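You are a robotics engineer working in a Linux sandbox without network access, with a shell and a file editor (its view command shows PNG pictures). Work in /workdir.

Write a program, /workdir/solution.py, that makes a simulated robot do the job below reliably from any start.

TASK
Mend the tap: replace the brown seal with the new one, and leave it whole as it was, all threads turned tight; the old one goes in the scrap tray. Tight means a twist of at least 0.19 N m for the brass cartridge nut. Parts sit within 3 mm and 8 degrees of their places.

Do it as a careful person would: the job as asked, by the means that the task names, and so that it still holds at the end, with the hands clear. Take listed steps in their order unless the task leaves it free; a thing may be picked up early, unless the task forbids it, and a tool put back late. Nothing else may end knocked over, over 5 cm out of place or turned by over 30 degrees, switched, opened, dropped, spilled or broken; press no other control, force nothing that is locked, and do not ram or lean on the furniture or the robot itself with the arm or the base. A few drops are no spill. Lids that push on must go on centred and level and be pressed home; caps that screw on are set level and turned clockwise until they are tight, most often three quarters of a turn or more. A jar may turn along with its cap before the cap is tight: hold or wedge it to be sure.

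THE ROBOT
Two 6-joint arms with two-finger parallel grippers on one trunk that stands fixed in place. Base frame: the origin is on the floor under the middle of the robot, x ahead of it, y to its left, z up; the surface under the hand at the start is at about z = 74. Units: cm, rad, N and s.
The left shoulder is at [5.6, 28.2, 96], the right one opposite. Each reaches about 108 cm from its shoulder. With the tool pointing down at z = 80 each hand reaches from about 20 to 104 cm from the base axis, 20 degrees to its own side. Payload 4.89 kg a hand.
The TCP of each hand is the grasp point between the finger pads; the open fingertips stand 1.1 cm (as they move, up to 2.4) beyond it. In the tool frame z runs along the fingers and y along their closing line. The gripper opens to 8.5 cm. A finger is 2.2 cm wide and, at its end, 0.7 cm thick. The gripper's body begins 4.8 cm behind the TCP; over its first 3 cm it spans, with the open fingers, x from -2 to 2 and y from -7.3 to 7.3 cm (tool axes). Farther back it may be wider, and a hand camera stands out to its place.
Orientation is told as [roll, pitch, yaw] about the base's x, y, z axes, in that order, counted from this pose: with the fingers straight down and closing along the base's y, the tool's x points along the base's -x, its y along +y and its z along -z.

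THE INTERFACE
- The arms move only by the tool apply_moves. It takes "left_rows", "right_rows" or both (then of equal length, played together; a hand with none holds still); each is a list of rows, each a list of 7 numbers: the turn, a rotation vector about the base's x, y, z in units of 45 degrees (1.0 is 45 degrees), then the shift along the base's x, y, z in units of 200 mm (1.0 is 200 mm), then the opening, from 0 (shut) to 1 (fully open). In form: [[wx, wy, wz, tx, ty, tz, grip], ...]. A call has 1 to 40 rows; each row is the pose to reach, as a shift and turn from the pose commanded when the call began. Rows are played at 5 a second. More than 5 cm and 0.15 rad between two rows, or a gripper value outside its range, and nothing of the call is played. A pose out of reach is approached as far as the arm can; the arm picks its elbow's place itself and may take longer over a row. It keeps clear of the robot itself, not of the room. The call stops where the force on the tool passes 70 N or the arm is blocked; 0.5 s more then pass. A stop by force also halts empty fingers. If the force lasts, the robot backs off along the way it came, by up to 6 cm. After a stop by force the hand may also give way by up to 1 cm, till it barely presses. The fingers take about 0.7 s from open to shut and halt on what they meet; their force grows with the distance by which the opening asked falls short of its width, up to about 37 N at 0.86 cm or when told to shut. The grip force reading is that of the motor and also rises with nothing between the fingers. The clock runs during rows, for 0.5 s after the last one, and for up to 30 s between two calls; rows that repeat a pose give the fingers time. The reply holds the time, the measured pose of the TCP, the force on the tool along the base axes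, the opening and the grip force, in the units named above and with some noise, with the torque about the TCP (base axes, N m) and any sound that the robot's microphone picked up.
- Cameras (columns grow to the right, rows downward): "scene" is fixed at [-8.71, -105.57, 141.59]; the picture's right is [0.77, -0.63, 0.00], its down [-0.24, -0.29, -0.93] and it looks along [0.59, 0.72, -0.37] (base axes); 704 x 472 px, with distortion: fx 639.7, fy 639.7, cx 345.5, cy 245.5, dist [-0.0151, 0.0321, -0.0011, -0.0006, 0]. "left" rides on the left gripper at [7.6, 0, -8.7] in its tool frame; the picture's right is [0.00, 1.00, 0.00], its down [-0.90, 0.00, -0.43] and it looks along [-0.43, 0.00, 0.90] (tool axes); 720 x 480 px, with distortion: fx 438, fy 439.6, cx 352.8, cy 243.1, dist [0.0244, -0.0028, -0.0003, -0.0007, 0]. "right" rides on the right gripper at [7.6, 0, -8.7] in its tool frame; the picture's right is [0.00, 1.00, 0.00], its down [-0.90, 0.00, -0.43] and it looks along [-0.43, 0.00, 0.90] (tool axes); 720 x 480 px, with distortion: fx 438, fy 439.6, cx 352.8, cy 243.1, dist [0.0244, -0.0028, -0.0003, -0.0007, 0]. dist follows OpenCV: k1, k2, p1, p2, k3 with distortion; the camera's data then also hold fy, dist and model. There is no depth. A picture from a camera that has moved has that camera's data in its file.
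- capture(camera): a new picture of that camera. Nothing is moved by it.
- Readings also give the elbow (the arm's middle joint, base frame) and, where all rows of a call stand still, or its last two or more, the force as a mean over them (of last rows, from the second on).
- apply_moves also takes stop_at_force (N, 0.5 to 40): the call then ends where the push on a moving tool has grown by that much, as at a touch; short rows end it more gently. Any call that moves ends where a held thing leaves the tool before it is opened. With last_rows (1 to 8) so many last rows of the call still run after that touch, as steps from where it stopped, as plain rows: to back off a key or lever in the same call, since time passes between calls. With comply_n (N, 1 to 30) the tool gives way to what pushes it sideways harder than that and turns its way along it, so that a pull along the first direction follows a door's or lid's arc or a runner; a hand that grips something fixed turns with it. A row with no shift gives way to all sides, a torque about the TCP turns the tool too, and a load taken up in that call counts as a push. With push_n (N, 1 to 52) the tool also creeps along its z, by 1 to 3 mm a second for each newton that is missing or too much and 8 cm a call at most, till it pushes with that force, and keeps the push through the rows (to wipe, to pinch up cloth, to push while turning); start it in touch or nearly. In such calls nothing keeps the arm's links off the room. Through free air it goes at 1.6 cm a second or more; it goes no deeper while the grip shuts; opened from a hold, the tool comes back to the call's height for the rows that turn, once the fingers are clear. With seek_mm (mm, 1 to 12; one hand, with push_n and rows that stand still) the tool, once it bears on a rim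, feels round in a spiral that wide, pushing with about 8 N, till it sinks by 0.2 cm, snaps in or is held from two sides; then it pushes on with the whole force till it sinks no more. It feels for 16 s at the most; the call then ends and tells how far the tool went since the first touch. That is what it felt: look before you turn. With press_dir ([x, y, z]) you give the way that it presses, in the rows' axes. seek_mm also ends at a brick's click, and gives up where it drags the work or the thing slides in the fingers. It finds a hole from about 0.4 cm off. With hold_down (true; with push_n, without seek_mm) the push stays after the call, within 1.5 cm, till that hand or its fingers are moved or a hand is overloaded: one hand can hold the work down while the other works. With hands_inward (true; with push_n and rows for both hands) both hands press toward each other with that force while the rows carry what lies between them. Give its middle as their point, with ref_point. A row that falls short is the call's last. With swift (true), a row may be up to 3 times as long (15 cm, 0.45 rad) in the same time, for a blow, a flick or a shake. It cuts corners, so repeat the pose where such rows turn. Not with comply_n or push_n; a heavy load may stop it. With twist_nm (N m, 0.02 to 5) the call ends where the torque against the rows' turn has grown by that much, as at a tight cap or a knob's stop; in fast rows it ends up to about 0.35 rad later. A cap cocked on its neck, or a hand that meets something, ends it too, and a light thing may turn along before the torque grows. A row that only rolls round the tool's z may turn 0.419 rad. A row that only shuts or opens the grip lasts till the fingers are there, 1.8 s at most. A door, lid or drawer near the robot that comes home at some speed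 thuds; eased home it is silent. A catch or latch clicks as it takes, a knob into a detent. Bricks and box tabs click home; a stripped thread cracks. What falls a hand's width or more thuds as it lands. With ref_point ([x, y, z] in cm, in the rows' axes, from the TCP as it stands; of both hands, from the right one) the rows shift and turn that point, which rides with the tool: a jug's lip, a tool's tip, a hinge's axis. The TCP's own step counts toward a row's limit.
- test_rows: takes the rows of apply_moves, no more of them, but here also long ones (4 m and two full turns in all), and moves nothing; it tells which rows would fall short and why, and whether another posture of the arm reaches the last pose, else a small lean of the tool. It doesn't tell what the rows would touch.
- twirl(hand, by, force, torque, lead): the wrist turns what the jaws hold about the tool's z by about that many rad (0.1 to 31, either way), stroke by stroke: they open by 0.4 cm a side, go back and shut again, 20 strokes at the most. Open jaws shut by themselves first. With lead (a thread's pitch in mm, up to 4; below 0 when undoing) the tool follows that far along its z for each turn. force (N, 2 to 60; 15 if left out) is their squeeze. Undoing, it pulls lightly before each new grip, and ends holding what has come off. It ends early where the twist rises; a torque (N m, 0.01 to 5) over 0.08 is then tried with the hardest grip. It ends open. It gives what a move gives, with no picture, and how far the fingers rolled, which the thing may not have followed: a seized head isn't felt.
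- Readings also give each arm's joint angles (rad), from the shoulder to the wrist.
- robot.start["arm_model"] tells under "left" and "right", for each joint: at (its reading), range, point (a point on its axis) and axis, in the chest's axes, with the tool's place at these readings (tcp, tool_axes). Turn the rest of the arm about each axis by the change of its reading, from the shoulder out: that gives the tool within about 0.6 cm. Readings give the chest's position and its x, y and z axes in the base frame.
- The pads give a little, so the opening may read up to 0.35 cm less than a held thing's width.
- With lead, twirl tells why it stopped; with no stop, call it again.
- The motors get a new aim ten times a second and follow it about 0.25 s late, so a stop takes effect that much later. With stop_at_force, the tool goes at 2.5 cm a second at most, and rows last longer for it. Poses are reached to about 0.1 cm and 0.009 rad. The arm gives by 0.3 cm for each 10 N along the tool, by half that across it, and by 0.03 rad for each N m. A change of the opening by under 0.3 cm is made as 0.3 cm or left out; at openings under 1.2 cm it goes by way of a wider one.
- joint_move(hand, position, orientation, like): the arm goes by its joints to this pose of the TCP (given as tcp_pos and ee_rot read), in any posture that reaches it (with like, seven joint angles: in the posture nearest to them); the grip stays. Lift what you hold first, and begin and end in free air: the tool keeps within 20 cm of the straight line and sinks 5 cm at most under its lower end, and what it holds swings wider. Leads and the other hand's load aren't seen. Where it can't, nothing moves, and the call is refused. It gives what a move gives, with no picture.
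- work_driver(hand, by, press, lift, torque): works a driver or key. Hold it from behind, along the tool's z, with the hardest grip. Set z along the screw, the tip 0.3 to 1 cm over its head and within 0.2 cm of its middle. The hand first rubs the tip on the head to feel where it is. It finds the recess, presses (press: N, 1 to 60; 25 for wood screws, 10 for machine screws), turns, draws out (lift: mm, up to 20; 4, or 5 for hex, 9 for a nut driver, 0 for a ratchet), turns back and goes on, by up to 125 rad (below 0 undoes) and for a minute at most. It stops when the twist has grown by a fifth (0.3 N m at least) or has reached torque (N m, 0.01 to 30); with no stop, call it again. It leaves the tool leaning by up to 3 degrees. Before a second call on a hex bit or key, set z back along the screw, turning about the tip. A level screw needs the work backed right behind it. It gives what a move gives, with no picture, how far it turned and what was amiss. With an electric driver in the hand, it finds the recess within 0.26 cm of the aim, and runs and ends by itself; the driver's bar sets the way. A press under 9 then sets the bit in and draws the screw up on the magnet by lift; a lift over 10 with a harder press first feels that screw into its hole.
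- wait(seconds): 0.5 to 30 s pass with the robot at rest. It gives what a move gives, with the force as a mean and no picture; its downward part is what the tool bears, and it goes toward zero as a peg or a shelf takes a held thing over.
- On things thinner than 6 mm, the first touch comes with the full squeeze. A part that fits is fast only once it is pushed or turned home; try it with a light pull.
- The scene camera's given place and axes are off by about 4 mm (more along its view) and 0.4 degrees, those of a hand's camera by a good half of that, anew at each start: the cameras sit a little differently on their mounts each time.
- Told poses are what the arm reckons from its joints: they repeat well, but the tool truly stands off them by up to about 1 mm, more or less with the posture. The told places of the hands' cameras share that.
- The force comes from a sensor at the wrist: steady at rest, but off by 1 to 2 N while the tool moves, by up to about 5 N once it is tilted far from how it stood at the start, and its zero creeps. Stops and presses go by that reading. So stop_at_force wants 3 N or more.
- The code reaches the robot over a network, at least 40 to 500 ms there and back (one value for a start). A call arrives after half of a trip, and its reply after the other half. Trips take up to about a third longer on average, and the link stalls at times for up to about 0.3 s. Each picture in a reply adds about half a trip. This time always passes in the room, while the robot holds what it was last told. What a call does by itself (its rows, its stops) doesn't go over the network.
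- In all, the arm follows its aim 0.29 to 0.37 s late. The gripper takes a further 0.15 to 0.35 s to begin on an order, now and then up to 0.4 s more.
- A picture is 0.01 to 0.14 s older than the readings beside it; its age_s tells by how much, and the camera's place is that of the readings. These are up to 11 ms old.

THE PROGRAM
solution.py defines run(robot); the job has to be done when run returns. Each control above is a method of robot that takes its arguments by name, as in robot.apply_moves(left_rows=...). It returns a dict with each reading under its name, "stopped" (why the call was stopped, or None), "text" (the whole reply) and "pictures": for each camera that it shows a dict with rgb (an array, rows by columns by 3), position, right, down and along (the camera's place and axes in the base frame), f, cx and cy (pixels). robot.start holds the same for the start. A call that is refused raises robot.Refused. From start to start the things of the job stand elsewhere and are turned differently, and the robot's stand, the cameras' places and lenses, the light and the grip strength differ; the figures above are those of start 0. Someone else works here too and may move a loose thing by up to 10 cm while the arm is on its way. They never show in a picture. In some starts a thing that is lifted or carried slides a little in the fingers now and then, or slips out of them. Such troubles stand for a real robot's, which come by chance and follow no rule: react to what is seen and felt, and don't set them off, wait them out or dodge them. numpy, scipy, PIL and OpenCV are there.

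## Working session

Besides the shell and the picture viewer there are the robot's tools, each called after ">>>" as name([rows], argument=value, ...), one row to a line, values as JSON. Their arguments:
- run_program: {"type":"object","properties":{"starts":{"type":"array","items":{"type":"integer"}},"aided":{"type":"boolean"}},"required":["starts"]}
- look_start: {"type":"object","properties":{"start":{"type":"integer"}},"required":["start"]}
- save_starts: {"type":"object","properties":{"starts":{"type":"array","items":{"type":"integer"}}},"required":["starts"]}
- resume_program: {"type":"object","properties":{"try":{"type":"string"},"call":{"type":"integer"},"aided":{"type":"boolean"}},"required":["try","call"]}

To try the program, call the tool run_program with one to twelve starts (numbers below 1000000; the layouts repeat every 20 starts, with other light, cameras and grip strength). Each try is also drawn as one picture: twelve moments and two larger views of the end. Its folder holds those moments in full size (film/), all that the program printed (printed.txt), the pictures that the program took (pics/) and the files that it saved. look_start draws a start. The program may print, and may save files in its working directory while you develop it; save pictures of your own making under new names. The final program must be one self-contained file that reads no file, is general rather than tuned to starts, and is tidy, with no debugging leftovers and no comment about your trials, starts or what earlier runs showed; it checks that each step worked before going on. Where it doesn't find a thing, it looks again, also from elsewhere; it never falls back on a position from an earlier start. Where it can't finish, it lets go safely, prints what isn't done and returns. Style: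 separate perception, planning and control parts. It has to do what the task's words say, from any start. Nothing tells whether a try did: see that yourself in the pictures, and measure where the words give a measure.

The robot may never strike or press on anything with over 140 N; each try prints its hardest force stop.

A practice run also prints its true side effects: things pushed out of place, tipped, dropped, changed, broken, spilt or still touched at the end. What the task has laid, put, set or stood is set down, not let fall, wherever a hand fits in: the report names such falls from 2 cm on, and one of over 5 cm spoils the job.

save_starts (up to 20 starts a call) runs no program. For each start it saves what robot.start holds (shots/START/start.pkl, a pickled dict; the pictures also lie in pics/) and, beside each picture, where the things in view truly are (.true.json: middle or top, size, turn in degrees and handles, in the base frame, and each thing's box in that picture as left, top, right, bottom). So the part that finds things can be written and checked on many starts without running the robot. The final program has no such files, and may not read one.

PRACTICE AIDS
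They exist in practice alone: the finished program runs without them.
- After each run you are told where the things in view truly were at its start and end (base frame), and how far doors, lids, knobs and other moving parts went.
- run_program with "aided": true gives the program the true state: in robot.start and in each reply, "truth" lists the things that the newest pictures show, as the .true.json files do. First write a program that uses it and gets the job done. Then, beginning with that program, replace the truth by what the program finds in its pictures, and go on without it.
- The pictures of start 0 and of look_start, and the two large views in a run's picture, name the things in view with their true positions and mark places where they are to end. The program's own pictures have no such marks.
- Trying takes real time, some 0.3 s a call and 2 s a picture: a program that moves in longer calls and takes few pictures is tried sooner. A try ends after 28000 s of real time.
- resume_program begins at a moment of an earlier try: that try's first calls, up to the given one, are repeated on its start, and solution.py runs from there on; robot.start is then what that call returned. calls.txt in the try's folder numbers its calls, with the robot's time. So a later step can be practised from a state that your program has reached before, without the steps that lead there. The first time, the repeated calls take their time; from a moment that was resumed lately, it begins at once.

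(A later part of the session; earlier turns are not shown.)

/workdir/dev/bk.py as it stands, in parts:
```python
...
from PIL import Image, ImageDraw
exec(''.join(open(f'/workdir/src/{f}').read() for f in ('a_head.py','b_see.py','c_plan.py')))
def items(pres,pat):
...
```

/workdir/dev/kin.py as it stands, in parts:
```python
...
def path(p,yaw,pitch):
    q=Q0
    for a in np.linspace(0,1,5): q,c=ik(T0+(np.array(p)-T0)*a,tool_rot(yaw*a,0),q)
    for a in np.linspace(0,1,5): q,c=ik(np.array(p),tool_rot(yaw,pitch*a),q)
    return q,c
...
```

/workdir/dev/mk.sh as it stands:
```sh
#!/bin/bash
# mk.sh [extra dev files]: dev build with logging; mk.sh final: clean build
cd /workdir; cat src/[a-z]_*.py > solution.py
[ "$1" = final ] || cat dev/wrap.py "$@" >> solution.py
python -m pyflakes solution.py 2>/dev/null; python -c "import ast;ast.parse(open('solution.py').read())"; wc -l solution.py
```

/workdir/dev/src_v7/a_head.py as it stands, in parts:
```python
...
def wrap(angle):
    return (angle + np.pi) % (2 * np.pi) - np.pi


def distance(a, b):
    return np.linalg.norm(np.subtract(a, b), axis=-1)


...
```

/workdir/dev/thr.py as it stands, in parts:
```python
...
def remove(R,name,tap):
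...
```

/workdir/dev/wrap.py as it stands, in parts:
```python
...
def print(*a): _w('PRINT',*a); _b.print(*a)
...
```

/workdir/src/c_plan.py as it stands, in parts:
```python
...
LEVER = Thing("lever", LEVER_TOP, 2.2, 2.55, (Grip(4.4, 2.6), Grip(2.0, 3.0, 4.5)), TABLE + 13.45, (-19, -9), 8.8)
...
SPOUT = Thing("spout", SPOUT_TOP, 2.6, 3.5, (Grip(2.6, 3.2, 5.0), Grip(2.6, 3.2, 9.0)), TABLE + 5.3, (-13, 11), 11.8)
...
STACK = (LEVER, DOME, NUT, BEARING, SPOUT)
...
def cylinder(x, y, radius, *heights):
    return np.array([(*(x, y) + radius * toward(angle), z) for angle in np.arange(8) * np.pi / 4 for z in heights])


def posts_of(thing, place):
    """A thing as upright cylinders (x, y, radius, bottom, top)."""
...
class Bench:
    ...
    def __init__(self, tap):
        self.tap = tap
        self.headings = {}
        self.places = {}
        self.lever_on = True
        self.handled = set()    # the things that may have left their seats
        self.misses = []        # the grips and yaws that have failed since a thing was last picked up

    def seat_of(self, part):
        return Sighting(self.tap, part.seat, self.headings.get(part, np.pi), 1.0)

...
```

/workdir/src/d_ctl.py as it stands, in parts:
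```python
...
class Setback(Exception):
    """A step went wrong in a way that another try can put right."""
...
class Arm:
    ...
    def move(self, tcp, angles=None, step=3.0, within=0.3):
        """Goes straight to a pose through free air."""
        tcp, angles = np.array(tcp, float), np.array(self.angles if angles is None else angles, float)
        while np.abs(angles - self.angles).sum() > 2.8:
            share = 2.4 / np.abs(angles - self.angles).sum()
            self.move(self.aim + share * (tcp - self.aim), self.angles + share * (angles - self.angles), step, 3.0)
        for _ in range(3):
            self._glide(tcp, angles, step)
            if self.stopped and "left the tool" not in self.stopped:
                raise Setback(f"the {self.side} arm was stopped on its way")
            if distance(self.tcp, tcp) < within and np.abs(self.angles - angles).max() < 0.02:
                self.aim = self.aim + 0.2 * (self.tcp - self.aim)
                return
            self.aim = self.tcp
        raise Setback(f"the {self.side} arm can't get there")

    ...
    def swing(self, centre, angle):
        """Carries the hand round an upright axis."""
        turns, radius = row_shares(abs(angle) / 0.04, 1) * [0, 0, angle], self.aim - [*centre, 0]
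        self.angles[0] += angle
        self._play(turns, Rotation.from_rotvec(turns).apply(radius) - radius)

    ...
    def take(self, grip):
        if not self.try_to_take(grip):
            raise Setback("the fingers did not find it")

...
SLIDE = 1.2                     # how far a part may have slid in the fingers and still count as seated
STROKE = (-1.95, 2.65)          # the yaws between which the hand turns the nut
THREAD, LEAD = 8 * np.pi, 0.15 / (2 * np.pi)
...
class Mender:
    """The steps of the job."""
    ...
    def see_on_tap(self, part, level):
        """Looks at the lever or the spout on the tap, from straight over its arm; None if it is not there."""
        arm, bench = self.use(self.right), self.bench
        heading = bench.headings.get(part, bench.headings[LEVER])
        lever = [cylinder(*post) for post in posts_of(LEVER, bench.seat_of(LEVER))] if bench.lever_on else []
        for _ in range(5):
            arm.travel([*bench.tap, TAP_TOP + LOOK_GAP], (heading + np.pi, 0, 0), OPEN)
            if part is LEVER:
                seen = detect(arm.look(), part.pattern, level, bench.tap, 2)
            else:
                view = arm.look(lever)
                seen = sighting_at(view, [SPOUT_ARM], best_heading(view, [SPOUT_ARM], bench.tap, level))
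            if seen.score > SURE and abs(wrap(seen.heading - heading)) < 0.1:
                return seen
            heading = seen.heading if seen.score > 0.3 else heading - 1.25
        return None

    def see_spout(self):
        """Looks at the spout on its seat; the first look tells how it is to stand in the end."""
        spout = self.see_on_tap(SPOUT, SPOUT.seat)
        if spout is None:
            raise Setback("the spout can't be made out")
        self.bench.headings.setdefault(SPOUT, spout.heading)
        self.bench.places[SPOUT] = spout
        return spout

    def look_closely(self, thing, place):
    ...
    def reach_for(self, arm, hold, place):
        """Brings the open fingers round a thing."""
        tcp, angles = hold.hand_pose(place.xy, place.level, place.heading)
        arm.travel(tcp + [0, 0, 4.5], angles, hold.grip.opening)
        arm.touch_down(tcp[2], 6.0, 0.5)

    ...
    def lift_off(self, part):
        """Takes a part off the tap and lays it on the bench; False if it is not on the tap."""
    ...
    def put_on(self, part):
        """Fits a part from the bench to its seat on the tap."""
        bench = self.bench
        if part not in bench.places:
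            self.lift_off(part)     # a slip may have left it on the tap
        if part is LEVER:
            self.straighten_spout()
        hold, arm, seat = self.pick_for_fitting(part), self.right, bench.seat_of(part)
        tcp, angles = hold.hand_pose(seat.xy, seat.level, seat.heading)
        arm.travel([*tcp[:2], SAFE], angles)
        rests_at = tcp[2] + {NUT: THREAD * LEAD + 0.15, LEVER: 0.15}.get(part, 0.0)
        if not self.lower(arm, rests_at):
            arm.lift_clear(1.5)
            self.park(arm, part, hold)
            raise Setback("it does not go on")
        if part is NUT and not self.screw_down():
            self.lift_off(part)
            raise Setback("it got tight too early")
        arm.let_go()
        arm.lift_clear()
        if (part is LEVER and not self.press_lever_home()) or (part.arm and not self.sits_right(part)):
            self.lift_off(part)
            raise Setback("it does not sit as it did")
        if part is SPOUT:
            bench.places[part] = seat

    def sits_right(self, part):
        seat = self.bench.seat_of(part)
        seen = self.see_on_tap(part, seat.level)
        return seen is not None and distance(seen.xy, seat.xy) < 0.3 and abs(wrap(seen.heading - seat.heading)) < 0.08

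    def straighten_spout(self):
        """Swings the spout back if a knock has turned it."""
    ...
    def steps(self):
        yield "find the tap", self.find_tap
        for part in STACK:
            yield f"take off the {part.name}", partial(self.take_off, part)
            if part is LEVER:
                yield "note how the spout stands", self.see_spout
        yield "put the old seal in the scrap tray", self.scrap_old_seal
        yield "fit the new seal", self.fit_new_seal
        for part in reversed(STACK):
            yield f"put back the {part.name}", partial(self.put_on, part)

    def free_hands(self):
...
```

>>> run_program(starts=[0,1,3,6,7,10,12,15,18,19], aided=true)

```text
start 0: the program ran to its end; ended at 187 s after 90 calls; force stops 0; side effects: none; picture: runs/069_start0/film.png
truly, at the start (base frame, cm): new seal middle [73.6, -24.3, 75.7], turned -114.0 degrees; chrome spout middle [65.0, 7.6, 81.0], turned -140.0 degrees; white bearing ring middle [68.0, 4.0, 83.2], turned -90.0 degrees; chrome dome middle [68.0, 4.0, 85.4], turned -90.0 degrees; tap lever middle [64.7, 4.0, 88.7], turned -90.0 degrees; brown seal middle [68.0, 4.0, 79.0], turned -90.0 degrees; scrap tray top [71.0, 34.0, 74.4], turned -90.0 degrees; scrap tray middle [71.0, 34.0, 75.2], turned -90.0 degrees; seal rest middle [73.6, -24.3, 74.7], turned -114.0 degrees
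truly, at the end (base frame, cm): new seal middle [73.6, -24.3, 75.7], turned -114.0 degrees; chrome spout middle [65.0, 7.6, 81.0], turned -140.0 degrees; white bearing ring middle [68.0, 4.0, 83.2], turned -90.0 degrees; chrome dome middle [68.0, 4.0, 85.4], turned -90.0 degrees; blue cartridge middle [68.0, 4.0, 86.0], turned -90.0 degrees; brass cartridge nut middle [68.0, 4.0, 85.0], turned -90.0 degrees; tap lever middle [45.7, -5.0, 75.3], turned -90.0 degrees; brown seal middle [68.0, 4.0, 79.0], turned -90.0 degrees; scrap tray top [71.0, 34.0, 74.4], turned -90.0 degrees; seal rest middle [73.6, -24.3, 74.7], turned -114.0 degrees; scrap tray middle [71.0, 34.0, 75.2], turned -90.0 degrees; flow meter middle [61.2, 60.9, 79.3], turned -90.0 degrees; flow meter middle [61.2, 67.5, 79.3], turned -90.0 degrees; brass air vent middle [67.6, 60.9, 79.1], turned -90.0 degrees; flow meter middle [61.2, 74.1, 79.3], turned -90.0 degrees; brass air vent middle [67.6, 67.5, 79.1], turned -90.0 degrees
Trying again to take off the lever: it slipped out of the fingers.
Trying again to take off the lever: it slipped out of the fingers.
RES [(129.09, 0.78), (129.27, 0.79), (129.45, 0.82), (129.31, 0.8)]

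start 1: the program ran to its end; ended at 66 s after 34 calls; force stops 0; side effects: none; picture: runs/069_start1/film.png
truly, at the start (base frame, cm): new seal middle [65.6, -23.4, 75.7], turned -105.0 degrees; chrome spout middle [65.0, -2.4, 81.0], turned -140.0 degrees; white bearing ring middle [68.0, -6.0, 83.2], turned -90.0 degrees; chrome dome middle [68.0, -6.0, 85.4], turned -90.0 degrees; tap lever middle [64.7, -6.0, 88.7], turned -90.0 degrees; brown seal middle [68.0, -6.0, 79.0], turned -90.0 degrees; scrap tray top [71.0, 24.0, 74.4], turned -90.0 degrees; seal rest middle [65.6, -23.4, 74.7], turned -105.0 degrees
truly, at the end (base frame, cm): new seal middle [65.6, -23.4, 75.7], turned -105.0 degrees; chrome spout middle [65.0, -2.4, 81.0], turned -140.0 degrees; white bearing ring middle [68.0, -6.0, 83.2], turned -90.0 degrees; chrome dome middle [68.0, -6.0, 85.4], turned -90.0 degrees; blue cartridge middle [68.0, -6.0, 86.0], turned -90.0 degrees; tap lever middle [45.7, -14.9, 75.3], turned -90.0 degrees; brown seal middle [68.0, -6.0, 79.0], turned -90.0 degrees; scrap tray top [71.0, 24.0, 74.4], turned -90.0 degrees; seal rest middle [65.6, -23.4, 74.7], turned -105.0 degrees; scrap tray middle [71.0, 24.0, 75.2], turned -90.0 degrees; flow meter middle [61.2, 57.5, 79.3], turned -90.0 degrees; flow meter middle [61.2, 50.9, 79.3], turned -90.0 degrees; brass air vent middle [67.6, 57.5, 79.1], turned -90.0 degrees; brass air vent middle [67.6, 50.9, 79.1], turned -90.0 degrees; tap leaflet middle [91.6, -39.4, 87.3], turned -97.0 degrees
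RES [(129.8, 0.85), (129.6, 0.85), (129.45, 0.87), (129.43, 0.86)]

start 3: the program ran to its end; ended at 66 s after 34 calls; force stops 0; side effects: none; picture: runs/069_start3/film.png
truly, at the start (base frame, cm): new seal middle [53.5, -27.1, 75.7], turned -123.0 degrees; chrome spout middle [60.0, 2.6, 81.0], turned -140.0 degrees; white bearing ring middle [63.0, -1.0, 83.2], turned -90.0 degrees; chrome dome middle [63.0, -1.0, 85.4], turned -90.0 degrees; tap lever middle [59.7, -1.0, 88.7], turned -90.0 degrees; brown seal middle [63.0, -1.0, 79.0], turned -90.0 degrees; scrap tray top [66.0, 29.0, 74.4], turned -90.0 degrees; seal rest middle [53.5, -27.1, 74.7], turned -123.0 degrees; scrap tray middle [66.0, 29.0, 75.2], turned -90.0 degrees; tap leaflet middle [88.0, -25.1, 87.3], turned -80.0 degrees
truly, at the end (base frame, cm): new seal middle [53.5, -27.1, 75.7], turned -123.0 degrees; chrome spout middle [60.0, 2.6, 81.0], turned -140.0 degrees; white bearing ring middle [63.0, -1.0, 83.2], turned -90.0 degrees; chrome dome middle [63.0, -1.0, 85.4], turned -90.0 degrees; blue cartridge middle [63.0, -1.0, 86.0], turned -90.0 degrees; tap lever middle [40.7, -9.8, 75.3], turned -90.0 degrees; brown seal middle [63.0, -1.0, 79.0], turned -90.0 degrees; scrap tray top [66.0, 29.0, 74.4], turned -90.0 degrees; seal rest middle [53.5, -27.1, 74.7], turned -123.0 degrees; flow meter middle [56.2, 55.9, 79.3], turned -90.0 degrees; tap leaflet middle [88.0, -25.1, 87.3], turned -80.0 degrees; scrap tray middle [66.0, 29.0, 75.2], turned -90.0 degrees; brass air vent middle [62.6, 55.9, 79.1], turned -90.0 degrees; parts block middle [62.5, 62.5, 75.3], turned -90.0 degrees; dial thermometer middle [69.2, 58.5, 77.8], turned -90.0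 degrees
RES [(129.71, 0.8), (129.57, 0.78), (129.59, 0.77), (129.6, 0.77)]

start 6: the program ran to its end; ended at 62 s after 34 calls; force stops 0; side effects: none; picture: runs/069_start6/film.png
truly, at the start (base frame, cm): new seal middle [59.0, -25.1, 75.7], turned -51.0 degrees; chrome spout middle [70.0, -7.4, 81.0], turned -140.0 degrees; white bearing ring middle [73.0, -10.9, 83.2], turned -90.0 degrees; chrome dome middle [73.0, -11.0, 85.4], turned -90.0 degrees; tap lever middle [69.7, -11.0, 88.7], turned -90.0 degrees; brown seal middle [73.0, -11.0, 79.0], turned -90.0 degrees; scrap tray top [76.0, 19.0, 74.4], turned -90.0 degrees; seal rest middle [59.0, -25.1, 74.7], turned -51.0 degrees
truly, at the end (base frame, cm): new seal middle [59.0, -25.1, 75.7], turned -51.0 degrees; chrome spout middle [70.0, -7.4, 81.0], turned -140.0 degrees; white bearing ring middle [73.0, -10.9, 83.2], turned -90.0 degrees; chrome dome middle [73.0, -11.0, 85.4], turned -90.0 degrees; blue cartridge middle [73.0, -11.0, 86.0], turned -90.0 degrees; brass cartridge nut middle [73.0, -11.0, 85.0], turned -90.0 degrees; tap lever middle [47.7, -19.1, 75.3], turned -90.0 degrees; brown seal middle [73.0, -11.0, 79.0], turned -90.0 degrees; scrap tray top [76.0, 19.0, 74.4], turned -90.0 degrees; seal rest middle [59.0, -25.1, 74.7], turned -51.0 degrees; scrap tray middle [76.0, 19.0, 75.2], turned -90.0 degrees; flow meter middle [66.2, 52.5, 79.3], turned -90.0 degrees; tap leaflet middle [92.1, -46.4, 87.3], turned -83.0 degrees; flow meter middle [66.2, 45.9, 79.3], turned -90.0 degrees
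RES [(129.81, 0.81), (129.81, 0.84), (129.92, 0.83), (129.99, 0.82)]

start 7: the program ran to its end; ended at 70 s after 34 calls; force stops 0; side effects: none; picture: runs/069_start7/film.png
truly, at the start (base frame, cm): new seal middle [61.0, -12.2, 75.7], turned -58.0 degrees; chrome spout middle [65.0, 12.6, 81.0], turned -140.0 degrees; white bearing ring middle [68.0, 9.0, 83.2], turned -90.0 degrees; chrome dome middle [68.0, 9.0, 85.4], turned -90.0 degrees; tap lever middle [64.7, 9.0, 88.7], turned -90.0 degrees; brown seal middle [68.0, 9.0, 79.0], turned -90.0 degrees; scrap tray top [71.0, 39.0, 74.4], turned -90.0 degrees; scrap tray middle [71.0, 39.0, 75.2], turned -90.0 degrees; flow meter middle [61.2, 65.9, 79.3], turned -90.0 degrees; brass air vent middle [67.6, 65.9, 79.1], turned -90.0 degrees; seal rest middle [61.0, -12.2, 74.7], turned -58.0 degrees
truly, at the end (base frame, cm): new seal middle [61.0, -12.2, 75.7], turned -58.0 degrees; chrome spout middle [65.0, 12.6, 81.0], turned -140.0 degrees; white bearing ring middle [68.0, 9.0, 83.2], turned -90.0 degrees; chrome dome middle [68.0, 9.0, 85.4], turned -90.0 degrees; blue cartridge middle [68.0, 9.0, 86.0], turned -90.0 degrees; tap lever middle [45.8, -0.1, 75.3], turned -90.0 degrees; brown seal middle [68.0, 9.0, 79.0], turned -90.0 degrees; scrap tray top [71.0, 39.0, 74.4], turned -90.0 degrees; seal rest middle [61.0, -12.2, 74.7], turned -58.0 degrees; tap leaflet middle [92.1, -9.8, 87.3], turned -100.0 degrees; scrap tray middle [71.0, 39.0, 75.2], turned -90.0 degrees; flow meter middle [61.2, 65.9, 79.3], turned -90.0 degrees; flow meter middle [61.2, 72.5, 79.3], turned -90.0 degrees; brass air vent middle [67.6, 65.9, 79.1], turned -90.0 degrees
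RES [(129.87, 0.82), (129.76, 0.82), (129.91, 0.81), (130.05, 0.82)]

start 10: the program ran to its end; ended at 59 s after 34 calls; force stops 0; side effects: none; picture: runs/069_start10/film.png
truly, at the start (base frame, cm): new seal middle [53.3, -14.1, 75.7], turned -93.0 degrees; chrome spout middle [60.0, 7.6, 81.0], turned -140.0 degrees; white bearing ring middle [63.0, 4.0, 83.2], turned -90.0 degrees; chrome dome middle [63.0, 4.0, 85.4], turned -90.0 degrees; tap lever middle [59.7, 4.0, 88.7], turned -90.0 degrees; brown seal middle [63.0, 4.0, 79.0], turned -90.0 degrees; scrap tray top [66.0, 34.0, 74.4], turned -90.0 degrees; seal rest middle [53.3, -14.1, 74.7], turned -93.0 degrees
truly, at the end (base frame, cm): new seal middle [53.3, -14.1, 75.7], turned -93.0 degrees; chrome spout middle [60.0, 7.6, 81.0], turned -140.0 degrees; white bearing ring middle [63.0, 4.0, 83.2], turned -90.0 degrees; chrome dome middle [63.0, 4.0, 85.4], turned -90.0 degrees; blue cartridge middle [63.0, 4.0, 86.0], turned -90.0 degrees; brass cartridge nut middle [63.0, 4.0, 85.0], turned -90.0 degrees; tap lever middle [40.7, -5.0, 75.3], turned -90.0 degrees; brown seal middle [63.0, 4.0, 79.0], turned -90.0 degrees; scrap tray top [66.0, 34.0, 74.4], turned -90.0 degrees; tap leaflet middle [83.9, -10.1, 87.3], turned -107.0 degrees; seal rest middle [53.3, -14.1, 74.7], turned -93.0 degrees; flow meter middle [56.2, 60.9, 79.3], turned -90.0 degrees; scrap tray middle [66.0, 34.0, 75.2], turned -90.0 degrees; flow meter middle [56.2, 67.5, 79.3], turned -90.0 degrees; brass air vent middle [62.6, 60.9, 79.1], turned -90.0 degrees; flow meter middle [56.2, 74.1, 79.3], turned -90.0 degrees
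RES [(129.98, 0.85), (130.18, 0.84), (130.21, 0.89), (130.2, 0.89)]

start 12: the program ran to its end; ended at 61 s after 34 calls; force stops 0; side effects: none; picture: runs/069_start12/film.png
truly, at the start (base frame, cm): new seal middle [76.2, -34.0, 75.7], turned -121.0 degrees; chrome spout middle [70.0, -2.4, 81.0], turned -140.0 degrees; white bearing ring middle [73.0, -6.0, 83.2], turned -90.0 degrees; chrome dome middle [73.0, -6.0, 85.4], turned -90.0 degrees; tap lever middle [69.7, -6.0, 88.7], turned -90.0 degrees; brown seal middle [73.0, -6.0, 79.0], turned -90.0 degrees; scrap tray top [76.0, 24.0, 74.4], turned -90.0 degrees; scrap tray middle [76.0, 24.0, 75.2], turned -90.0 degrees
truly, at the end (base frame, cm): new seal middle [76.2, -34.0, 75.7], turned -121.0 degrees; chrome spout middle [70.0, -2.4, 81.0], turned -140.0 degrees; white bearing ring middle [73.0, -6.0, 83.2], turned -90.0 degrees; chrome dome middle [73.0, -6.0, 85.4], turned -90.0 degrees; blue cartridge middle [73.0, -6.0, 86.0], turned -90.0 degrees; brass cartridge nut middle [73.0, -6.0, 85.0], turned -90.0 degrees; tap lever middle [50.7, -15.1, 75.3], turned -90.0 degrees; brown seal middle [73.0, -6.0, 79.0], turned -90.0 degrees; scrap tray top [76.0, 24.0, 74.4], turned -90.0 degrees; seal rest middle [76.2, -34.0, 74.7], turned -121.0 degrees; scrap tray middle [76.0, 24.0, 75.2], turned -90.0 degrees; tap leaflet middle [98.3, -37.2, 87.3], turned -93.0 degrees; flow meter middle [66.2, 50.9, 79.3], turned -90.0 degrees
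RES [(129.33, 0.79), (129.19, 0.77), (129.2, 0.76), (129.31, 0.77)]

start 15: the program ran to its end; ended at 71 s after 34 calls; force stops 0; side effects: none; picture: runs/069_start15/film.png
truly, at the start (base frame, cm): new seal middle [60.5, -25.1, 75.7], turned -90.0 degrees; chrome spout middle [70.0, -2.4, 81.0], turned -140.0 degrees; white bearing ring middle [73.0, -5.9, 83.2], turned -90.0 degrees; chrome dome middle [73.0, -6.0, 85.4], turned -90.0 degrees; tap lever middle [69.7, -6.0, 88.7], turned -90.0 degrees; brown seal middle [73.0, -6.0, 79.0], turned -90.0 degrees; scrap tray top [76.0, 24.0, 74.4], turned -90.0 degrees; seal rest middle [60.5, -25.1, 74.7], turned -90.0 degrees
truly, at the end (base frame, cm): new seal middle [60.5, -25.1, 75.7], turned -90.0 degrees; chrome spout middle [70.0, -2.4, 81.0], turned -140.0 degrees; white bearing ring middle [73.0, -5.9, 83.2], turned -90.0 degrees; chrome dome middle [73.0, -6.0, 85.4], turned -90.0 degrees; blue cartridge middle [73.0, -5.9, 86.0], turned -90.0 degrees; tap lever middle [50.8, -14.9, 75.3], turned -90.0 degrees; brown seal middle [73.0, -6.0, 79.0], turned -90.0 degrees; scrap tray top [76.0, 24.0, 74.4], turned -90.0 degrees; seal rest middle [60.5, -25.1, 74.7], turned -90.0 degrees; tap leaflet middle [100.9, -19.9, 87.3], turned -88.0 degrees; scrap tray middle [76.0, 24.0, 75.2], turned -90.0 degrees; flow meter middle [66.2, 57.5, 79.3], turned -90.0 degrees; flow meter middle [66.2, 50.9, 79.3], turned -90.0 degrees; flow meter middle [66.2, 64.1, 79.3], turned -90.0 degrees
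RES [(129.27, 0.78), (129.14, 0.77), (129.18, 0.75), (129.23, 0.76)]

start 18: the program ran to its end; ended at 60 s after 34 calls; force stops 0; side effects: none; picture: runs/069_start18/film.png
truly, at the start (base frame, cm): new seal middle [71.6, -27.5, 75.7], turned -101.0 degrees; chrome spout middle [70.0, 2.6, 81.0], turned -140.0 degrees; white bearing ring middle [73.0, -1.0, 83.2], turned -90.0 degrees; chrome dome middle [73.0, -1.0, 85.4], turned -90.0 degrees; tap lever middle [69.7, -1.0, 88.7], turned -90.0 degrees; brown seal middle [73.0, -1.0, 79.0], turned -90.0 degrees; scrap tray top [76.0, 29.0, 74.4], turned -90.0 degrees; scrap tray middle [76.0, 29.0, 75.2], turned -90.0 degrees; seal rest middle [71.6, -27.5, 74.7], turned -101.0 degrees; flow meter middle [66.2, 55.9, 79.3], turned -90.0 degrees; brass air vent middle [72.6, 55.9, 79.1], turned -90.0 degrees; tap leaflet middle [89.8, -21.8, 87.3], turned -93.0 degrees
truly, at the end (base frame, cm): new seal middle [71.6, -27.5, 75.7], turned -101.0 degrees; chrome spout middle [70.0, 2.6, 81.0], turned -140.0 degrees; white bearing ring middle [73.0, -1.0, 83.2], turned -90.0 degrees; chrome dome middle [73.0, -1.0, 85.4], turned -90.0 degrees; blue cartridge middle [73.0, -1.0, 86.0], turned -90.0 degrees; brass cartridge nut middle [73.0, -1.0, 85.0], turned -90.0 degrees; tap lever middle [50.8, -10.1, 75.3], turned -90.0 degrees; brown seal middle [73.0, -1.0, 79.0], turned -90.0 degrees; scrap tray top [76.0, 29.0, 74.4], turned -90.0 degrees; tap leaflet middle [89.8, -21.8, 87.3], turned -93.0 degrees; seal rest middle [71.6, -27.5, 74.7], turned -101.0 degrees; scrap tray middle [76.0, 29.0, 75.2], turned -90.0 degrees; flow meter middle [66.2, 55.9, 79.3], turned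 -90.0 degrees; flow meter middle [66.2, 62.5, 79.3], turned -90.0 degrees
RES [(129.51, 0.82), (129.62, 0.82), (129.85, 0.82), (129.74, 0.81)]

start 19: the program ran to its end; ended at 62 s after 34 calls; force stops 0; side effects: none; picture: runs/069_start19/film.png
truly, at the start (base frame, cm): new seal middle [65.6, -11.7, 75.7], turned -129.0 degrees; chrome spout middle [70.0, 7.6, 81.0], turned -140.0 degrees; white bearing ring middle [73.0, 4.0, 83.2], turned -90.0 degrees; chrome dome middle [73.0, 4.0, 85.4], turned -90.0 degrees; tap lever middle [69.7, 4.0, 88.7], turned -90.0 degrees; brown seal middle [73.0, 4.0, 79.0], turned -90.0 degrees; scrap tray top [76.0, 34.0, 74.4], turned -90.0 degrees; seal rest middle [65.6, -11.7, 74.7], turned -129.0 degrees; scrap tray middle [76.0, 34.0, 75.2], turned -90.0 degrees
truly, at the end (base frame, cm): new seal middle [65.6, -11.7, 75.7], turned -129.0 degrees; chrome spout middle [70.0, 7.6, 81.0], turned -140.0 degrees; chrome dome middle [73.0, 4.0, 85.4], turned -90.0 degrees; blue cartridge middle [73.0, 4.0, 86.0], turned -90.0 degrees; brass cartridge nut middle [73.0, 4.0, 85.0], turned -90.0 degrees; tap lever middle [50.7, -5.2, 75.3], turned -90.0 degrees; brown seal middle [73.0, 4.0, 79.0], turned -90.0 degrees; scrap tray top [76.0, 34.0, 74.4], turned -90.0 degrees; seal rest middle [65.6, -11.7, 74.7], turned -129.0 degrees; scrap tray middle [76.0, 34.0, 75.2], turned -90.0 degrees; tap leaflet middle [95.2, -25.5, 87.3], turned -98.0 degrees; flow meter middle [66.2, 60.9, 79.3], turned -90.0 degrees; flow meter middle [66.2, 67.5, 79.3], turned -90.0 degrees
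RES [(130.03, 0.71), (129.98, 0.7), (129.95, 0.72), (129.94, 0.71)]
```

```bash
cd /workdir; cat > /tmp/e.py <<'E'
import sys; sys.path.insert(0,'dev'); from rep import rep
rep('c_plan.py',
'''        self.lever_on = True
''','')
rep('d_ctl.py',
'''        lever = [cylinder(*post) for post in posts_of(LEVER, bench.seat_of(LEVER))] if bench.lever_on else []
''',
'''        lever = [] if LEVER in bench.handled else [cylinder(*post) for post in posts_of(LEVER, bench.seat_of(LEVER))]
''',
'''        """Looks at the spout on its seat; the first look tells how it is to stand in the end."""
        spout = self.see_on_tap(SPOUT, SPOUT.seat)
        if spout is None:
            raise Setback("the spout can't be made out")
        self.bench.headings.setdefault(SPOUT, spout.heading)
        self.bench.places[SPOUT] = spout
        return spout
''',
'''        """How far the seated spout has turned since it was first seen; 0 while the lever hides it."""
        bench, spout = self.bench, self.see_on_tap(SPOUT, SPOUT.seat)
        if spout:
            bench.places[SPOUT] = spout
            return wrap(spout.heading - bench.headings.setdefault(SPOUT, spout.heading))
        if LEVER in bench.handled:
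            raise Setback("the spout can't be made out")
        return 0.0
''',
'''        if part is SPOUT:
            bench.places[part] = seat

''',
'''        if part is SPOUT:
            bench.places[part] = seat
        if part is LEVER:
            bench.handled.remove(part)
            if abs(self.see_spout()) > ASKEW:
                self.lift_off(part)
                raise Setback("the spout has been turned")

''',
'''        return seen is not None and distance(seen.xy, seat.xy) < 0.3 and abs(wrap(seen.heading - seat.heading)) < 0.08
''',
'''        return seen is not None and distance(seen.xy, seat.xy) < 0.3 and abs(wrap(seen.heading - seat.heading)) < ASKEW
''',
'''        for _ in range(3):
            spout = self.see_spout()
            turn = wrap(self.bench.headings[SPOUT] - spout.heading)
            if abs(turn) < 0.06:
                return
            self.reach_for(arm, hold, spout)
            arm.take(hold.grip)
            arm.swing(self.bench.tap, turn)
''',
'''        for slack in np.linspace(0.45, 0.85, 3) * ASKEW:
            turned = self.see_spout()
            if abs(turned) < slack:
                return
            self.reach_for(arm, hold, self.bench.places[SPOUT])
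            arm.take(hold.grip)
            arm.swing(self.bench.tap, -turned)
''',
'''        for part in STACK:
            yield f"take off the {part.name}", partial(self.take_off, part)
            if part is LEVER:
                yield "note how the spout stands", self.see_spout
''',
'''        yield "note how the spout stands", self.see_spout
        for part in STACK:
            yield f"take off the {part.name}", partial(self.take_off, part)
            if part is LEVER:
                yield "check how the spout stands", self.see_spout
''',
'''STROKE = (-1.95, 2.65) ''',
'''ASKEW = 0.07                    # how far the lever or the spout may be turned from how it stood
STROKE = (-1.95, 2.65) ''')
E
python /tmp/e.py; grep -n "handled" src/*.py; cat /tmp/cfg.py | head -30; ls dev; sed -n 1,40p dev/inj.py
```

```text
src/c_plan.py:138:        self.handled = set()    # the things that may have left their seats
src/c_plan.py:160:        return [PERCHES[thing], thing.seat] if thing in self.handled and thing in PERCHES else [thing.seat]
src/d_ctl.py:253:        lever = [] if LEVER in bench.handled else [cylinder(*post) for post in posts_of(LEVER, bench.seat_of(LEVER))]
src/d_ctl.py:272:        if LEVER in bench.handled:
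src/d_ctl.py:497:                    bench.handled.add(part)
src/d_ctl.py:504:        arm, untouched = self.right, part not in self.bench.handled
src/d_ctl.py:586:            bench.handled.remove(part)
src/d_ctl.py:619:                self.bench.handled.add(seal)
src/d_ctl.py:653:            if OLD_SEAL not in bench.handled:
src/d_ctl.py:679:            if NEW_SEAL in bench.handled and NEW_SEAL not in bench.places:
src/d_ctl.py:697:        bench.handled.add(NEW_SEAL)
_SALT='c'; _SPAN=60; _PROB={'seal':0.2,'off':0.08,'back':0.08}; _FLING={'seal':0.5,'off':0.13,'back':0.13}
_mid.py
_t.py
aided1.py
bk.py
ctl.py
data.py
e.py
ev.py
f.sh
fd.py
fe.py
g.sh
go.sh
inj.py
inj2.py
inj3.py
kin.py
lib0.py
m.py
mid.py
mid2.py
mk.sh
nd.py
ne.py
ortho.py
p.sh
rep.py
slips.py
src_v1
src_v3
src_v4
src_v5
src_v6
src_v7
strip.py
sum.py
t.py
t2.py
thr.py
tsee.py
wrap.py
x1.py
x2.py
x3.py
x4.py
x5.py
x6.py
x7.py
x8.py

# ---- dev fault injection: lets go of the load now and then
import os as _os, re as _re, random as _rnd
_m=_re.search(r'start(\d+)',_os.getcwd()); _w('CWD',_os.getcwd())
_P=_P if '_P' in globals() else {}
class _Drop:
    def __init__(s,r):
        s.r=r; s.start=r.start; s.Refused=r.Refused; s.step=None; s.todo=None; s.width={}
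        s.rng=_rnd.Random(repr([r.start[k] for k in ('left_tcp_pos','right_tcp_pos')])+repr(r.start['pictures']['scene']['position'])+_SALT)
    def capture(s,**k): return s.r.capture(**k)
    def apply_moves(s,**k):
        side='left' if 'left_rows' in k else 'right'; arm=_ST.get(side); rows=k[side+'_rows']
        if _ST.get('step')!=s.step:
            s.step=_ST.get('step'); p=next((v for n,v in _PROB.items() if n in s.step),0)
            s.todo=s.rng.uniform(1,_SPAN) if s.rng.random()<p else None
        if s.todo is not None and arm.load and not _re.search('grip_nut|unscrew|screw_down|snug|feel_axis',_stack()):
            path=np.linalg.norm(np.array(rows)[:,3:6],axis=1)*20
            if path[-1]>s.todo:
                j=int(np.argmax(path>s.todo)); s.todo=None; wide=min(arm.load.width+1.5,8.5)/8.5
                k[side+'_rows']=[r if i<j else [*r[:6],wide] for i,r in enumerate(rows)]
                k[side+'_rows']=(k[side+'_rows']+[k[side+'_rows'][-1]]*3)[:40]
                _b.print('  [drop]',s.step,_stack().split('>')[-1],(arm.aim+np.array(rows[j][3:6])*20).round().tolist()); _w('PRINT [drop]',(arm.aim+np.array(rows[j][3:6])*20).round().tolist())
            else: s.todo-=path[-1]
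        return s.r.apply_moves(**k)
_p0=Mender.persist
def _p1(self,name,step): _ST['step']=name; return _p0(self,name,step)
Mender.persist=_p1
def run(robot): _run(_Proxy(_Drop(robot)))
```

```bash
cd /workdir; cat > /tmp/e.py <<'E'
import sys; sys.path.insert(0,'dev'); from rep import rep
rep('d_ctl.py','bench.handled.remove(part)','bench.handled.discard(part)')
E
python /tmp/e.py
cat > dev/inj4.py <<'E'

# ---- dev: put the spout back turned; in some starts skip the first straightening, to exercise the last check
_put=Mender.put_on
def _put1(self,part):
    if part is not SPOUT: return _put(self,part)
    rng=_RN.Random(repr(self.bench.tap)); d=rng.choice([0.045,-0.045,0.13,-0.13,0.3,-0.3]); h=self.bench.headings[SPOUT]
    _ST['skip']=abs(d)>0.1
    _b.print('  [turn]',d); self.bench.headings[SPOUT]=h+d
    try: return _put(self,part)
    finally: self.bench.headings[SPOUT]=h
Mender.put_on=_put1
import random as _RN
_str=Mender.straighten_spout
def _str1(self):
    if _ST.pop('skip',False): _b.print('  [skip]'); return
    return _str(self)
Mender.straighten_spout=_str1
_see=Mender.see_spout
def _see1(self):
    t=_see(self); _b.print('  [spout]',round(float(np.degrees(t)),2),end=''); return t
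Mender.see_spout=_see1
E
dev/mk.sh dev/inj4.py
```

```text
1409 solution.py
```

>>> run_program(starts=[1,3,6,10,12,18], aided=true)

```text
start 1: the program ran to its end; ended at 733 s after 330 calls; force stops 0; side effects: none; picture: runs/070_start1/film.png
truly, at the start (base frame, cm): new seal middle [65.6, -23.4, 75.7], turned -105.0 degrees; chrome spout middle [65.0, -2.4, 81.0], turned -140.0 degrees; white bearing ring middle [68.0, -6.0, 83.2], turned -90.0 degrees; chrome dome middle [68.0, -6.0, 85.4], turned -90.0 degrees; tap lever middle [64.7, -6.0, 88.7], turned -90.0 degrees; brown seal middle [68.0, -6.0, 79.0], turned -90.0 degrees; scrap tray top [71.0, 24.0, 74.4], turned -90.0 degrees; seal rest middle [65.6, -23.4, 74.7], turned -105.0 degrees
truly, at the end (base frame, cm): new seal middle [68.0, -6.0, 79.0], turned -88.0 degrees; chrome spout middle [65.1, -2.4, 81.0], turned -140.0 degrees; chrome dome middle [68.0, -6.0, 85.4], turned -90.0 degrees; tap lever middle [64.7, -6.0, 88.7], turned -90.0 degrees; brown seal middle [71.1, 23.0, 74.7], turned -90.0 degrees; scrap tray top [70.8, 24.0, 74.4], turned -90.0 degrees; seal rest middle [65.6, -23.3, 74.7], turned -105.0 degrees; flow meter middle [61.2, 50.9, 79.3], turned -90.0 degrees; brass air vent middle [67.6, 50.9, 79.1], turned -90.0 degrees
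  [spout] 0.0  [spout] -0.02  [turn] -0.045
The nut holds a twist of 0.46 N m after 4.0 turns.
  [spout] -3.58  [spout] -0.83  [spout] -0.99The tap is mended and the old seal lies in the scrap tray.

start 3: the program ran to its end; ended at 843 s after 375 calls; force stops 0; side effects: none; picture: runs/070_start3/film.png
truly, at the start (base frame, cm): new seal middle [53.5, -27.1, 75.7], turned -123.0 degrees; chrome spout middle [60.0, 2.6, 81.0], turned -140.0 degrees; white bearing ring middle [63.0, -1.0, 83.2], turned -90.0 degrees; chrome dome middle [63.0, -1.0, 85.4], turned -90.0 degrees; tap lever middle [59.7, -1.0, 88.7], turned -90.0 degrees; brown seal middle [63.0, -1.0, 79.0], turned -90.0 degrees; scrap tray top [66.0, 29.0, 74.4], turned -90.0 degrees; seal rest middle [53.5, -27.1, 74.7], turned -123.0 degrees; scrap tray middle [66.0, 29.0, 75.2], turned -90.0 degrees; tap leaflet middle [88.0, -25.1, 87.3], turned -80.0 degrees
truly, at the end (base frame, cm): new seal middle [63.0, -1.0, 79.0], turned -80.0 degrees; chrome spout middle [60.1, 2.6, 81.0], turned -141.0 degrees; white bearing ring middle [63.0, -1.0, 83.2], turned -89.0 degrees; chrome dome middle [63.0, -1.0, 85.3], turned -90.0 degrees; tap lever middle [59.7, -1.0, 88.7], turned -89.0 degrees; brown seal middle [66.2, 27.7, 74.7], turned -90.0 degrees; scrap tray top [66.0, 29.0, 74.4], turned -90.0 degrees; flow meter middle [56.2, 55.9, 79.3], turned -90.0 degrees; flow meter middle [56.2, 62.5, 79.3], turned -90.0 degrees; flow meter middle [56.2, 69.1, 79.3], turned -90.0 degrees; brass air vent middle [62.6, 55.9, 79.1], turned -90.0 degrees; brass air vent middle [62.6, 62.5, 79.1], turned -90.0 degrees; flow meter middle [62.6, 69.1, 79.3], turned -90.0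 degrees; tap leaflet middle [88.0, -25.1, 87.3], turned -80.0 degrees; parts block middle [62.5, 62.5, 75.3], turned -90.0 degrees; dial thermometer middle [69.2, 58.5, 77.8], turned -90.0 degrees
  [spout] 0.0  [spout] 0.17  [turn] -0.13
The nut holds a twist of 0.60 N m after 4.2 turns.
  [skip]
  [spout] -8.79Trying again to put back the lever: the spout has been turned.
  [spout] -8.56  [spout] -1.47  [spout] -1.87The tap is mended and the old seal lies in the scrap tray.

start 6: the program ran to its end; ended at 815 s after 395 calls; force stops 0; side effects: none; picture: runs/070_start6/film.png
truly, at the start (base frame, cm): new seal middle [59.0, -25.1, 75.7], turned -51.0 degrees; chrome spout middle [70.0, -7.4, 81.0], turned -140.0 degrees; white bearing ring middle [73.0, -10.9, 83.2], turned -90.0 degrees; chrome dome middle [73.0, -11.0, 85.4], turned -90.0 degrees; tap lever middle [69.7, -11.0, 88.7], turned -90.0 degrees; brown seal middle [73.0, -11.0, 79.0], turned -90.0 degrees; scrap tray top [76.0, 19.0, 74.4], turned -90.0 degrees; seal rest middle [59.0, -25.1, 74.7], turned -51.0 degrees
truly, at the end (base frame, cm): new seal middle [73.0, -11.0, 79.0], turned -74.0 degrees; chrome spout middle [70.1, -7.4, 81.0], turned -140.0 degrees; white bearing ring middle [73.0, -11.0, 83.2], turned -88.0 degrees; chrome dome middle [73.1, -11.0, 85.4], turned -91.0 degrees; tap lever middle [69.7, -10.9, 88.7], turned -91.0 degrees; brown seal middle [76.7, 17.9, 74.7], turned -90.0 degrees; scrap tray top [76.0, 19.0, 74.4], turned -90.0 degrees; seal rest middle [59.1, -24.9, 74.7], turned -51.0 degrees; flow meter middle [66.2, 45.9, 79.3], turned -90.0 degrees
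  [spout] 0.0  [spout] -0.2  [turn] -0.3
The nut holds a twist of 0.60 N m after 4.1 turns.
  [skip]
  [spout] -17.76Trying again to put back the lever: the spout has been turned.
  [spout] -17.87  [spout] -0.16  [spout] -0.15The tap is mended and the old seal lies in the scrap tray.

start 10: the program ran to its end; ended at 887 s after 430 calls; force stops 0; side effects: none; picture: runs/070_start10/film.png
truly, at the start (base frame, cm): new seal middle [53.3, -14.1, 75.7], turned -93.0 degrees; chrome spout middle [60.0, 7.6, 81.0], turned -140.0 degrees; white bearing ring middle [63.0, 4.0, 83.2], turned -90.0 degrees; chrome dome middle [63.0, 4.0, 85.4], turned -90.0 degrees; tap lever middle [59.7, 4.0, 88.7], turned -90.0 degrees; brown seal middle [63.0, 4.0, 79.0], turned -90.0 degrees; scrap tray top [66.0, 34.0, 74.4], turned -90.0 degrees; seal rest middle [53.3, -14.1, 74.7], turned -93.0 degrees
truly, at the end (base frame, cm): new seal middle [63.0, 4.0, 79.0], turned -83.0 degrees; chrome spout middle [60.1, 7.6, 81.0], turned -140.0 degrees; chrome dome middle [63.0, 4.1, 85.3], turned -90.0 degrees; tap lever middle [59.7, 3.9, 88.7], turned -88.0 degrees; brown seal middle [66.1, 32.8, 74.7], turned -91.0 degrees; scrap tray top [66.0, 34.0, 74.4], turned -90.0 degrees; tap leaflet middle [83.9, -10.1, 87.3], turned -107.0 degrees; flow meter middle [56.2, 60.9, 79.3], turned -90.0 degrees; flow meter middle [56.2, 67.5, 79.3], turned -90.0 degrees; seal rest middle [53.5, -14.0, 74.7], turned -93.0 degrees; brass air vent middle [62.6, 60.9, 79.1], turned -90.0 degrees; brass air vent middle [62.6, 67.5, 79.1], turned -90.0 degrees; flow meter middle [62.6, 74.1, 79.3], turned -90.0 degrees; dial thermometer middle [69.2, 63.5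, 77.8], turned -90.0 degrees; parts block middle [62.5, 67.5, 75.3], turned -90.0 degrees
  [spout] 0.0  [spout] 0.03  [turn] -0.13
Trying again to put back the spout: it slipped out of the fingers.
  [turn] -0.13
Trying again to put back the nut: the fingers did not find it.
The nut holds a twist of 0.63 N m after 4.3 turns.
  [skip]
  [spout] -7.63Trying again to put back the lever: the spout has been turned.
  [spout] -7.66  [spout] -0.21  [spout] -0.32The tap is mended and the old seal lies in the scrap tray.

start 12: the program ran to its end; ended at 781 s after 373 calls; force stops 0; side effects: none; picture: runs/070_start12/film.png
truly, at the start (base frame, cm): new seal middle [76.2, -34.0, 75.7], turned -121.0 degrees; chrome spout middle [70.0, -2.4, 81.0], turned -140.0 degrees; white bearing ring middle [73.0, -6.0, 83.2], turned -90.0 degrees; chrome dome middle [73.0, -6.0, 85.4], turned -90.0 degrees; tap lever middle [69.7, -6.0, 88.7], turned -90.0 degrees; brown seal middle [73.0, -6.0, 79.0], turned -90.0 degrees; scrap tray top [76.0, 24.0, 74.4], turned -90.0 degrees; scrap tray middle [76.0, 24.0, 75.2], turned -90.0 degrees
truly, at the end (base frame, cm): new seal middle [73.0, -6.0, 79.0], turned -72.0 degrees; chrome spout middle [70.1, -2.4, 81.0], turned -141.0 degrees; white bearing ring middle [73.0, -6.0, 83.2], turned -74.0 degrees; chrome dome middle [73.0, -6.0, 85.4], turned -90.0 degrees; tap lever middle [69.7, -5.9, 88.7], turned -91.0 degrees; brown seal middle [76.1, 22.5, 74.7], turned -90.0 degrees; scrap tray top [76.0, 24.0, 74.4], turned -90.0 degrees; flow meter middle [66.2, 57.5, 79.3], turned -90.0 degrees; flow meter middle [66.2, 50.9, 79.3], turned -90.0 degrees; flow meter middle [66.2, 64.1, 79.3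], turned -90.0 degrees; seal rest middle [76.1, -33.9, 74.7], turned -121.0 degrees
  [spout] 0.0  [spout] -0.23  [turn] -0.3
The nut holds a twist of 0.69 N m after 4.1 turns.
  [skip]
  [spout] -17.26Trying again to put back the lever: the spout has been turned.
  [spout] -17.26  [spout] -0.27  [spout] -0.05The tap is mended and the old seal lies in the scrap tray.

start 18: the program ran to its end; ended at 692 s after 326 calls; force stops 0; side effects: none; picture: runs/070_start18/film.png
truly, at the start (base frame, cm): new seal middle [71.6, -27.5, 75.7], turned -101.0 degrees; chrome spout middle [70.0, 2.6, 81.0], turned -140.0 degrees; white bearing ring middle [73.0, -1.0, 83.2], turned -90.0 degrees; chrome dome middle [73.0, -1.0, 85.4], turned -90.0 degrees; tap lever middle [69.7, -1.0, 88.7], turned -90.0 degrees; brown seal middle [73.0, -1.0, 79.0], turned -90.0 degrees; scrap tray top [76.0, 29.0, 74.4], turned -90.0 degrees; scrap tray middle [76.0, 29.0, 75.2], turned -90.0 degrees; seal rest middle [71.6, -27.5, 74.7], turned -101.0 degrees; flow meter middle [66.2, 55.9, 79.3], turned -90.0 degrees; brass air vent middle [72.6, 55.9, 79.1], turned -90.0 degrees; tap leaflet middle [89.8, -21.8, 87.3], turned -93.0 degrees
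truly, at the end (base frame, cm): new seal middle [72.9, -1.0, 79.0], turned -92.0 degrees; chrome spout middle [70.0, 2.5, 81.0], turned -139.0 degrees; chrome dome middle [73.0, -1.0, 85.3], turned -90.0 degrees; tap lever middle [69.7, -0.9, 88.7], turned -91.0 degrees; brown seal middle [76.0, 27.9, 74.7], turned -90.0 degrees; scrap tray top [76.0, 29.0, 74.4], turned -90.0 degrees; tap leaflet middle [89.8, -21.8, 87.3], turned -93.0 degrees; flow meter middle [66.2, 55.9, 79.3], turned -90.0 degrees; flow meter middle [66.2, 62.5, 79.3], turned -90.0 degrees; seal rest middle [71.6, -27.5, 74.7], turned -101.0 degrees
  [spout] 0.0  [spout] 0.35  [turn] 0.045
The nut holds a twist of 0.57 N m after 4.2 turns.
  [spout] 1.42  [spout] 1.39The tap is mended and the old seal lies in the scrap tray.
```

```bash
cd /workdir; dev/mk.sh final; cp solution.py /tmp/final_v8.py; rm -rf dev/src_v8; cp -r src dev/src_v8; awk 'length>120' solution.py | wc -l; grep -n -E "open\(|pickle|truth|json" solution.py; md5sum solution.py; diff /tmp/final_v7.py solution.py; ls runs | sed 's/.*start//' | sort -n | uniq | tr '\n' ' '
```

```text
1340 solution.py
0
29980037bda8b1700f6317db9d348f3a  solution.py
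751a752
> ASKEW = 0.07                    # how far the lever or the spout may be turned from how it stood
818,819c819,821
<         arm, tap = self.use(self.right), self.bench.tap
<         heading = self.bench.headings.get(part, self.bench.headings[LEVER])
---
>         arm, bench = self.use(self.right), self.bench
>         heading = bench.headings.get(part, bench.headings[LEVER])
>         lever = [] if LEVER in bench.handled else [cylinder(*post) for post in posts_of(LEVER, bench.seat_of(LEVER))]
821,822c823
<             arm.travel([*tap, TAP_TOP + LOOK_GAP], (heading + np.pi, 0, 0), OPEN)
<             view = arm.look()
---
>             arm.travel([*bench.tap, TAP_TOP + LOOK_GAP], (heading + np.pi, 0, 0), OPEN)
824c825
<                 seen = detect(view, part.pattern, level, tap, 2)
---
>                 seen = detect(arm.look(), part.pattern, level, bench.tap, 2)
826c827,828
<                 seen = sighting_at(view, [SPOUT_ARM], best_heading(view, [SPOUT_ARM], tap, level))
---
>                 view = arm.look(lever)
>                 seen = sighting_at(view, [SPOUT_ARM], best_heading(view, [SPOUT_ARM], bench.tap, level))
833,835c835,840
<         """Looks at the spout on its seat; the first look tells how it is to stand in the end."""
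<         spout = self.see_on_tap(SPOUT, SPOUT.seat)
<         if spout is None:
---
>         """How far the seated spout has turned since it was first seen; 0 while the lever hides it."""
>         bench, spout = self.bench, self.see_on_tap(SPOUT, SPOUT.seat)
>         if spout:
>             bench.places[SPOUT] = spout
>             return wrap(spout.heading - bench.headings.setdefault(SPOUT, spout.heading))
>         if LEVER in bench.handled:
837,839c842
<         self.bench.headings.setdefault(SPOUT, spout.heading)
<         self.bench.places[SPOUT] = spout
<         return spout
---
>         return 0.0
1149a1153,1157
>         if part is LEVER:
>             bench.handled.discard(part)
>             if abs(self.see_spout()) > ASKEW:
>                 self.lift_off(part)
>                 raise Setback("the spout has been turned")
1154c1162
<         return seen is not None and distance(seen.xy, seat.xy) < 0.3 and abs(wrap(seen.heading - seat.heading)) < 0.08
---
>         return seen is not None and distance(seen.xy, seat.xy) < 0.3 and abs(wrap(seen.heading - seat.heading)) < ASKEW
1159,1162c1167,1169
<         for _ in range(3):
<             spout = self.see_spout()
<             turn = wrap(self.bench.headings[SPOUT] - spout.heading)
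<             if abs(turn) < 0.06:
---
>         for slack in np.linspace(0.45, 0.85, 3) * ASKEW:
>             turned = self.see_spout()
>             if abs(turned) < slack:
1164c1171
<             self.reach_for(arm, hold, spout)
---
>             self.reach_for(arm, hold, self.bench.places[SPOUT])
1166c1173
<             arm.swing(self.bench.tap, turn)
---
>             arm.swing(self.bench.tap, -turned)
1292a1300
>         yield "note how the spout stands", self.see_spout
1296c1304
<                 yield "note how the spout stands", self.see_spout
---
>                 yield "check how the spout stands", self.see_spout
0 1 2 3 4 5 6 7 8 9 10 11 12 13 14 15 16 17 18 19 140 141 142 143 144 145 146 147 148 149 150 151 152 153 154 155 157 159 201 202 203 205 206 208 210 213 215 217 219 221 625 1029 1635 1837 3000 4100 4206 4302 4405 4510 4613 4714 4817 4919 5001 5103 5208 
```

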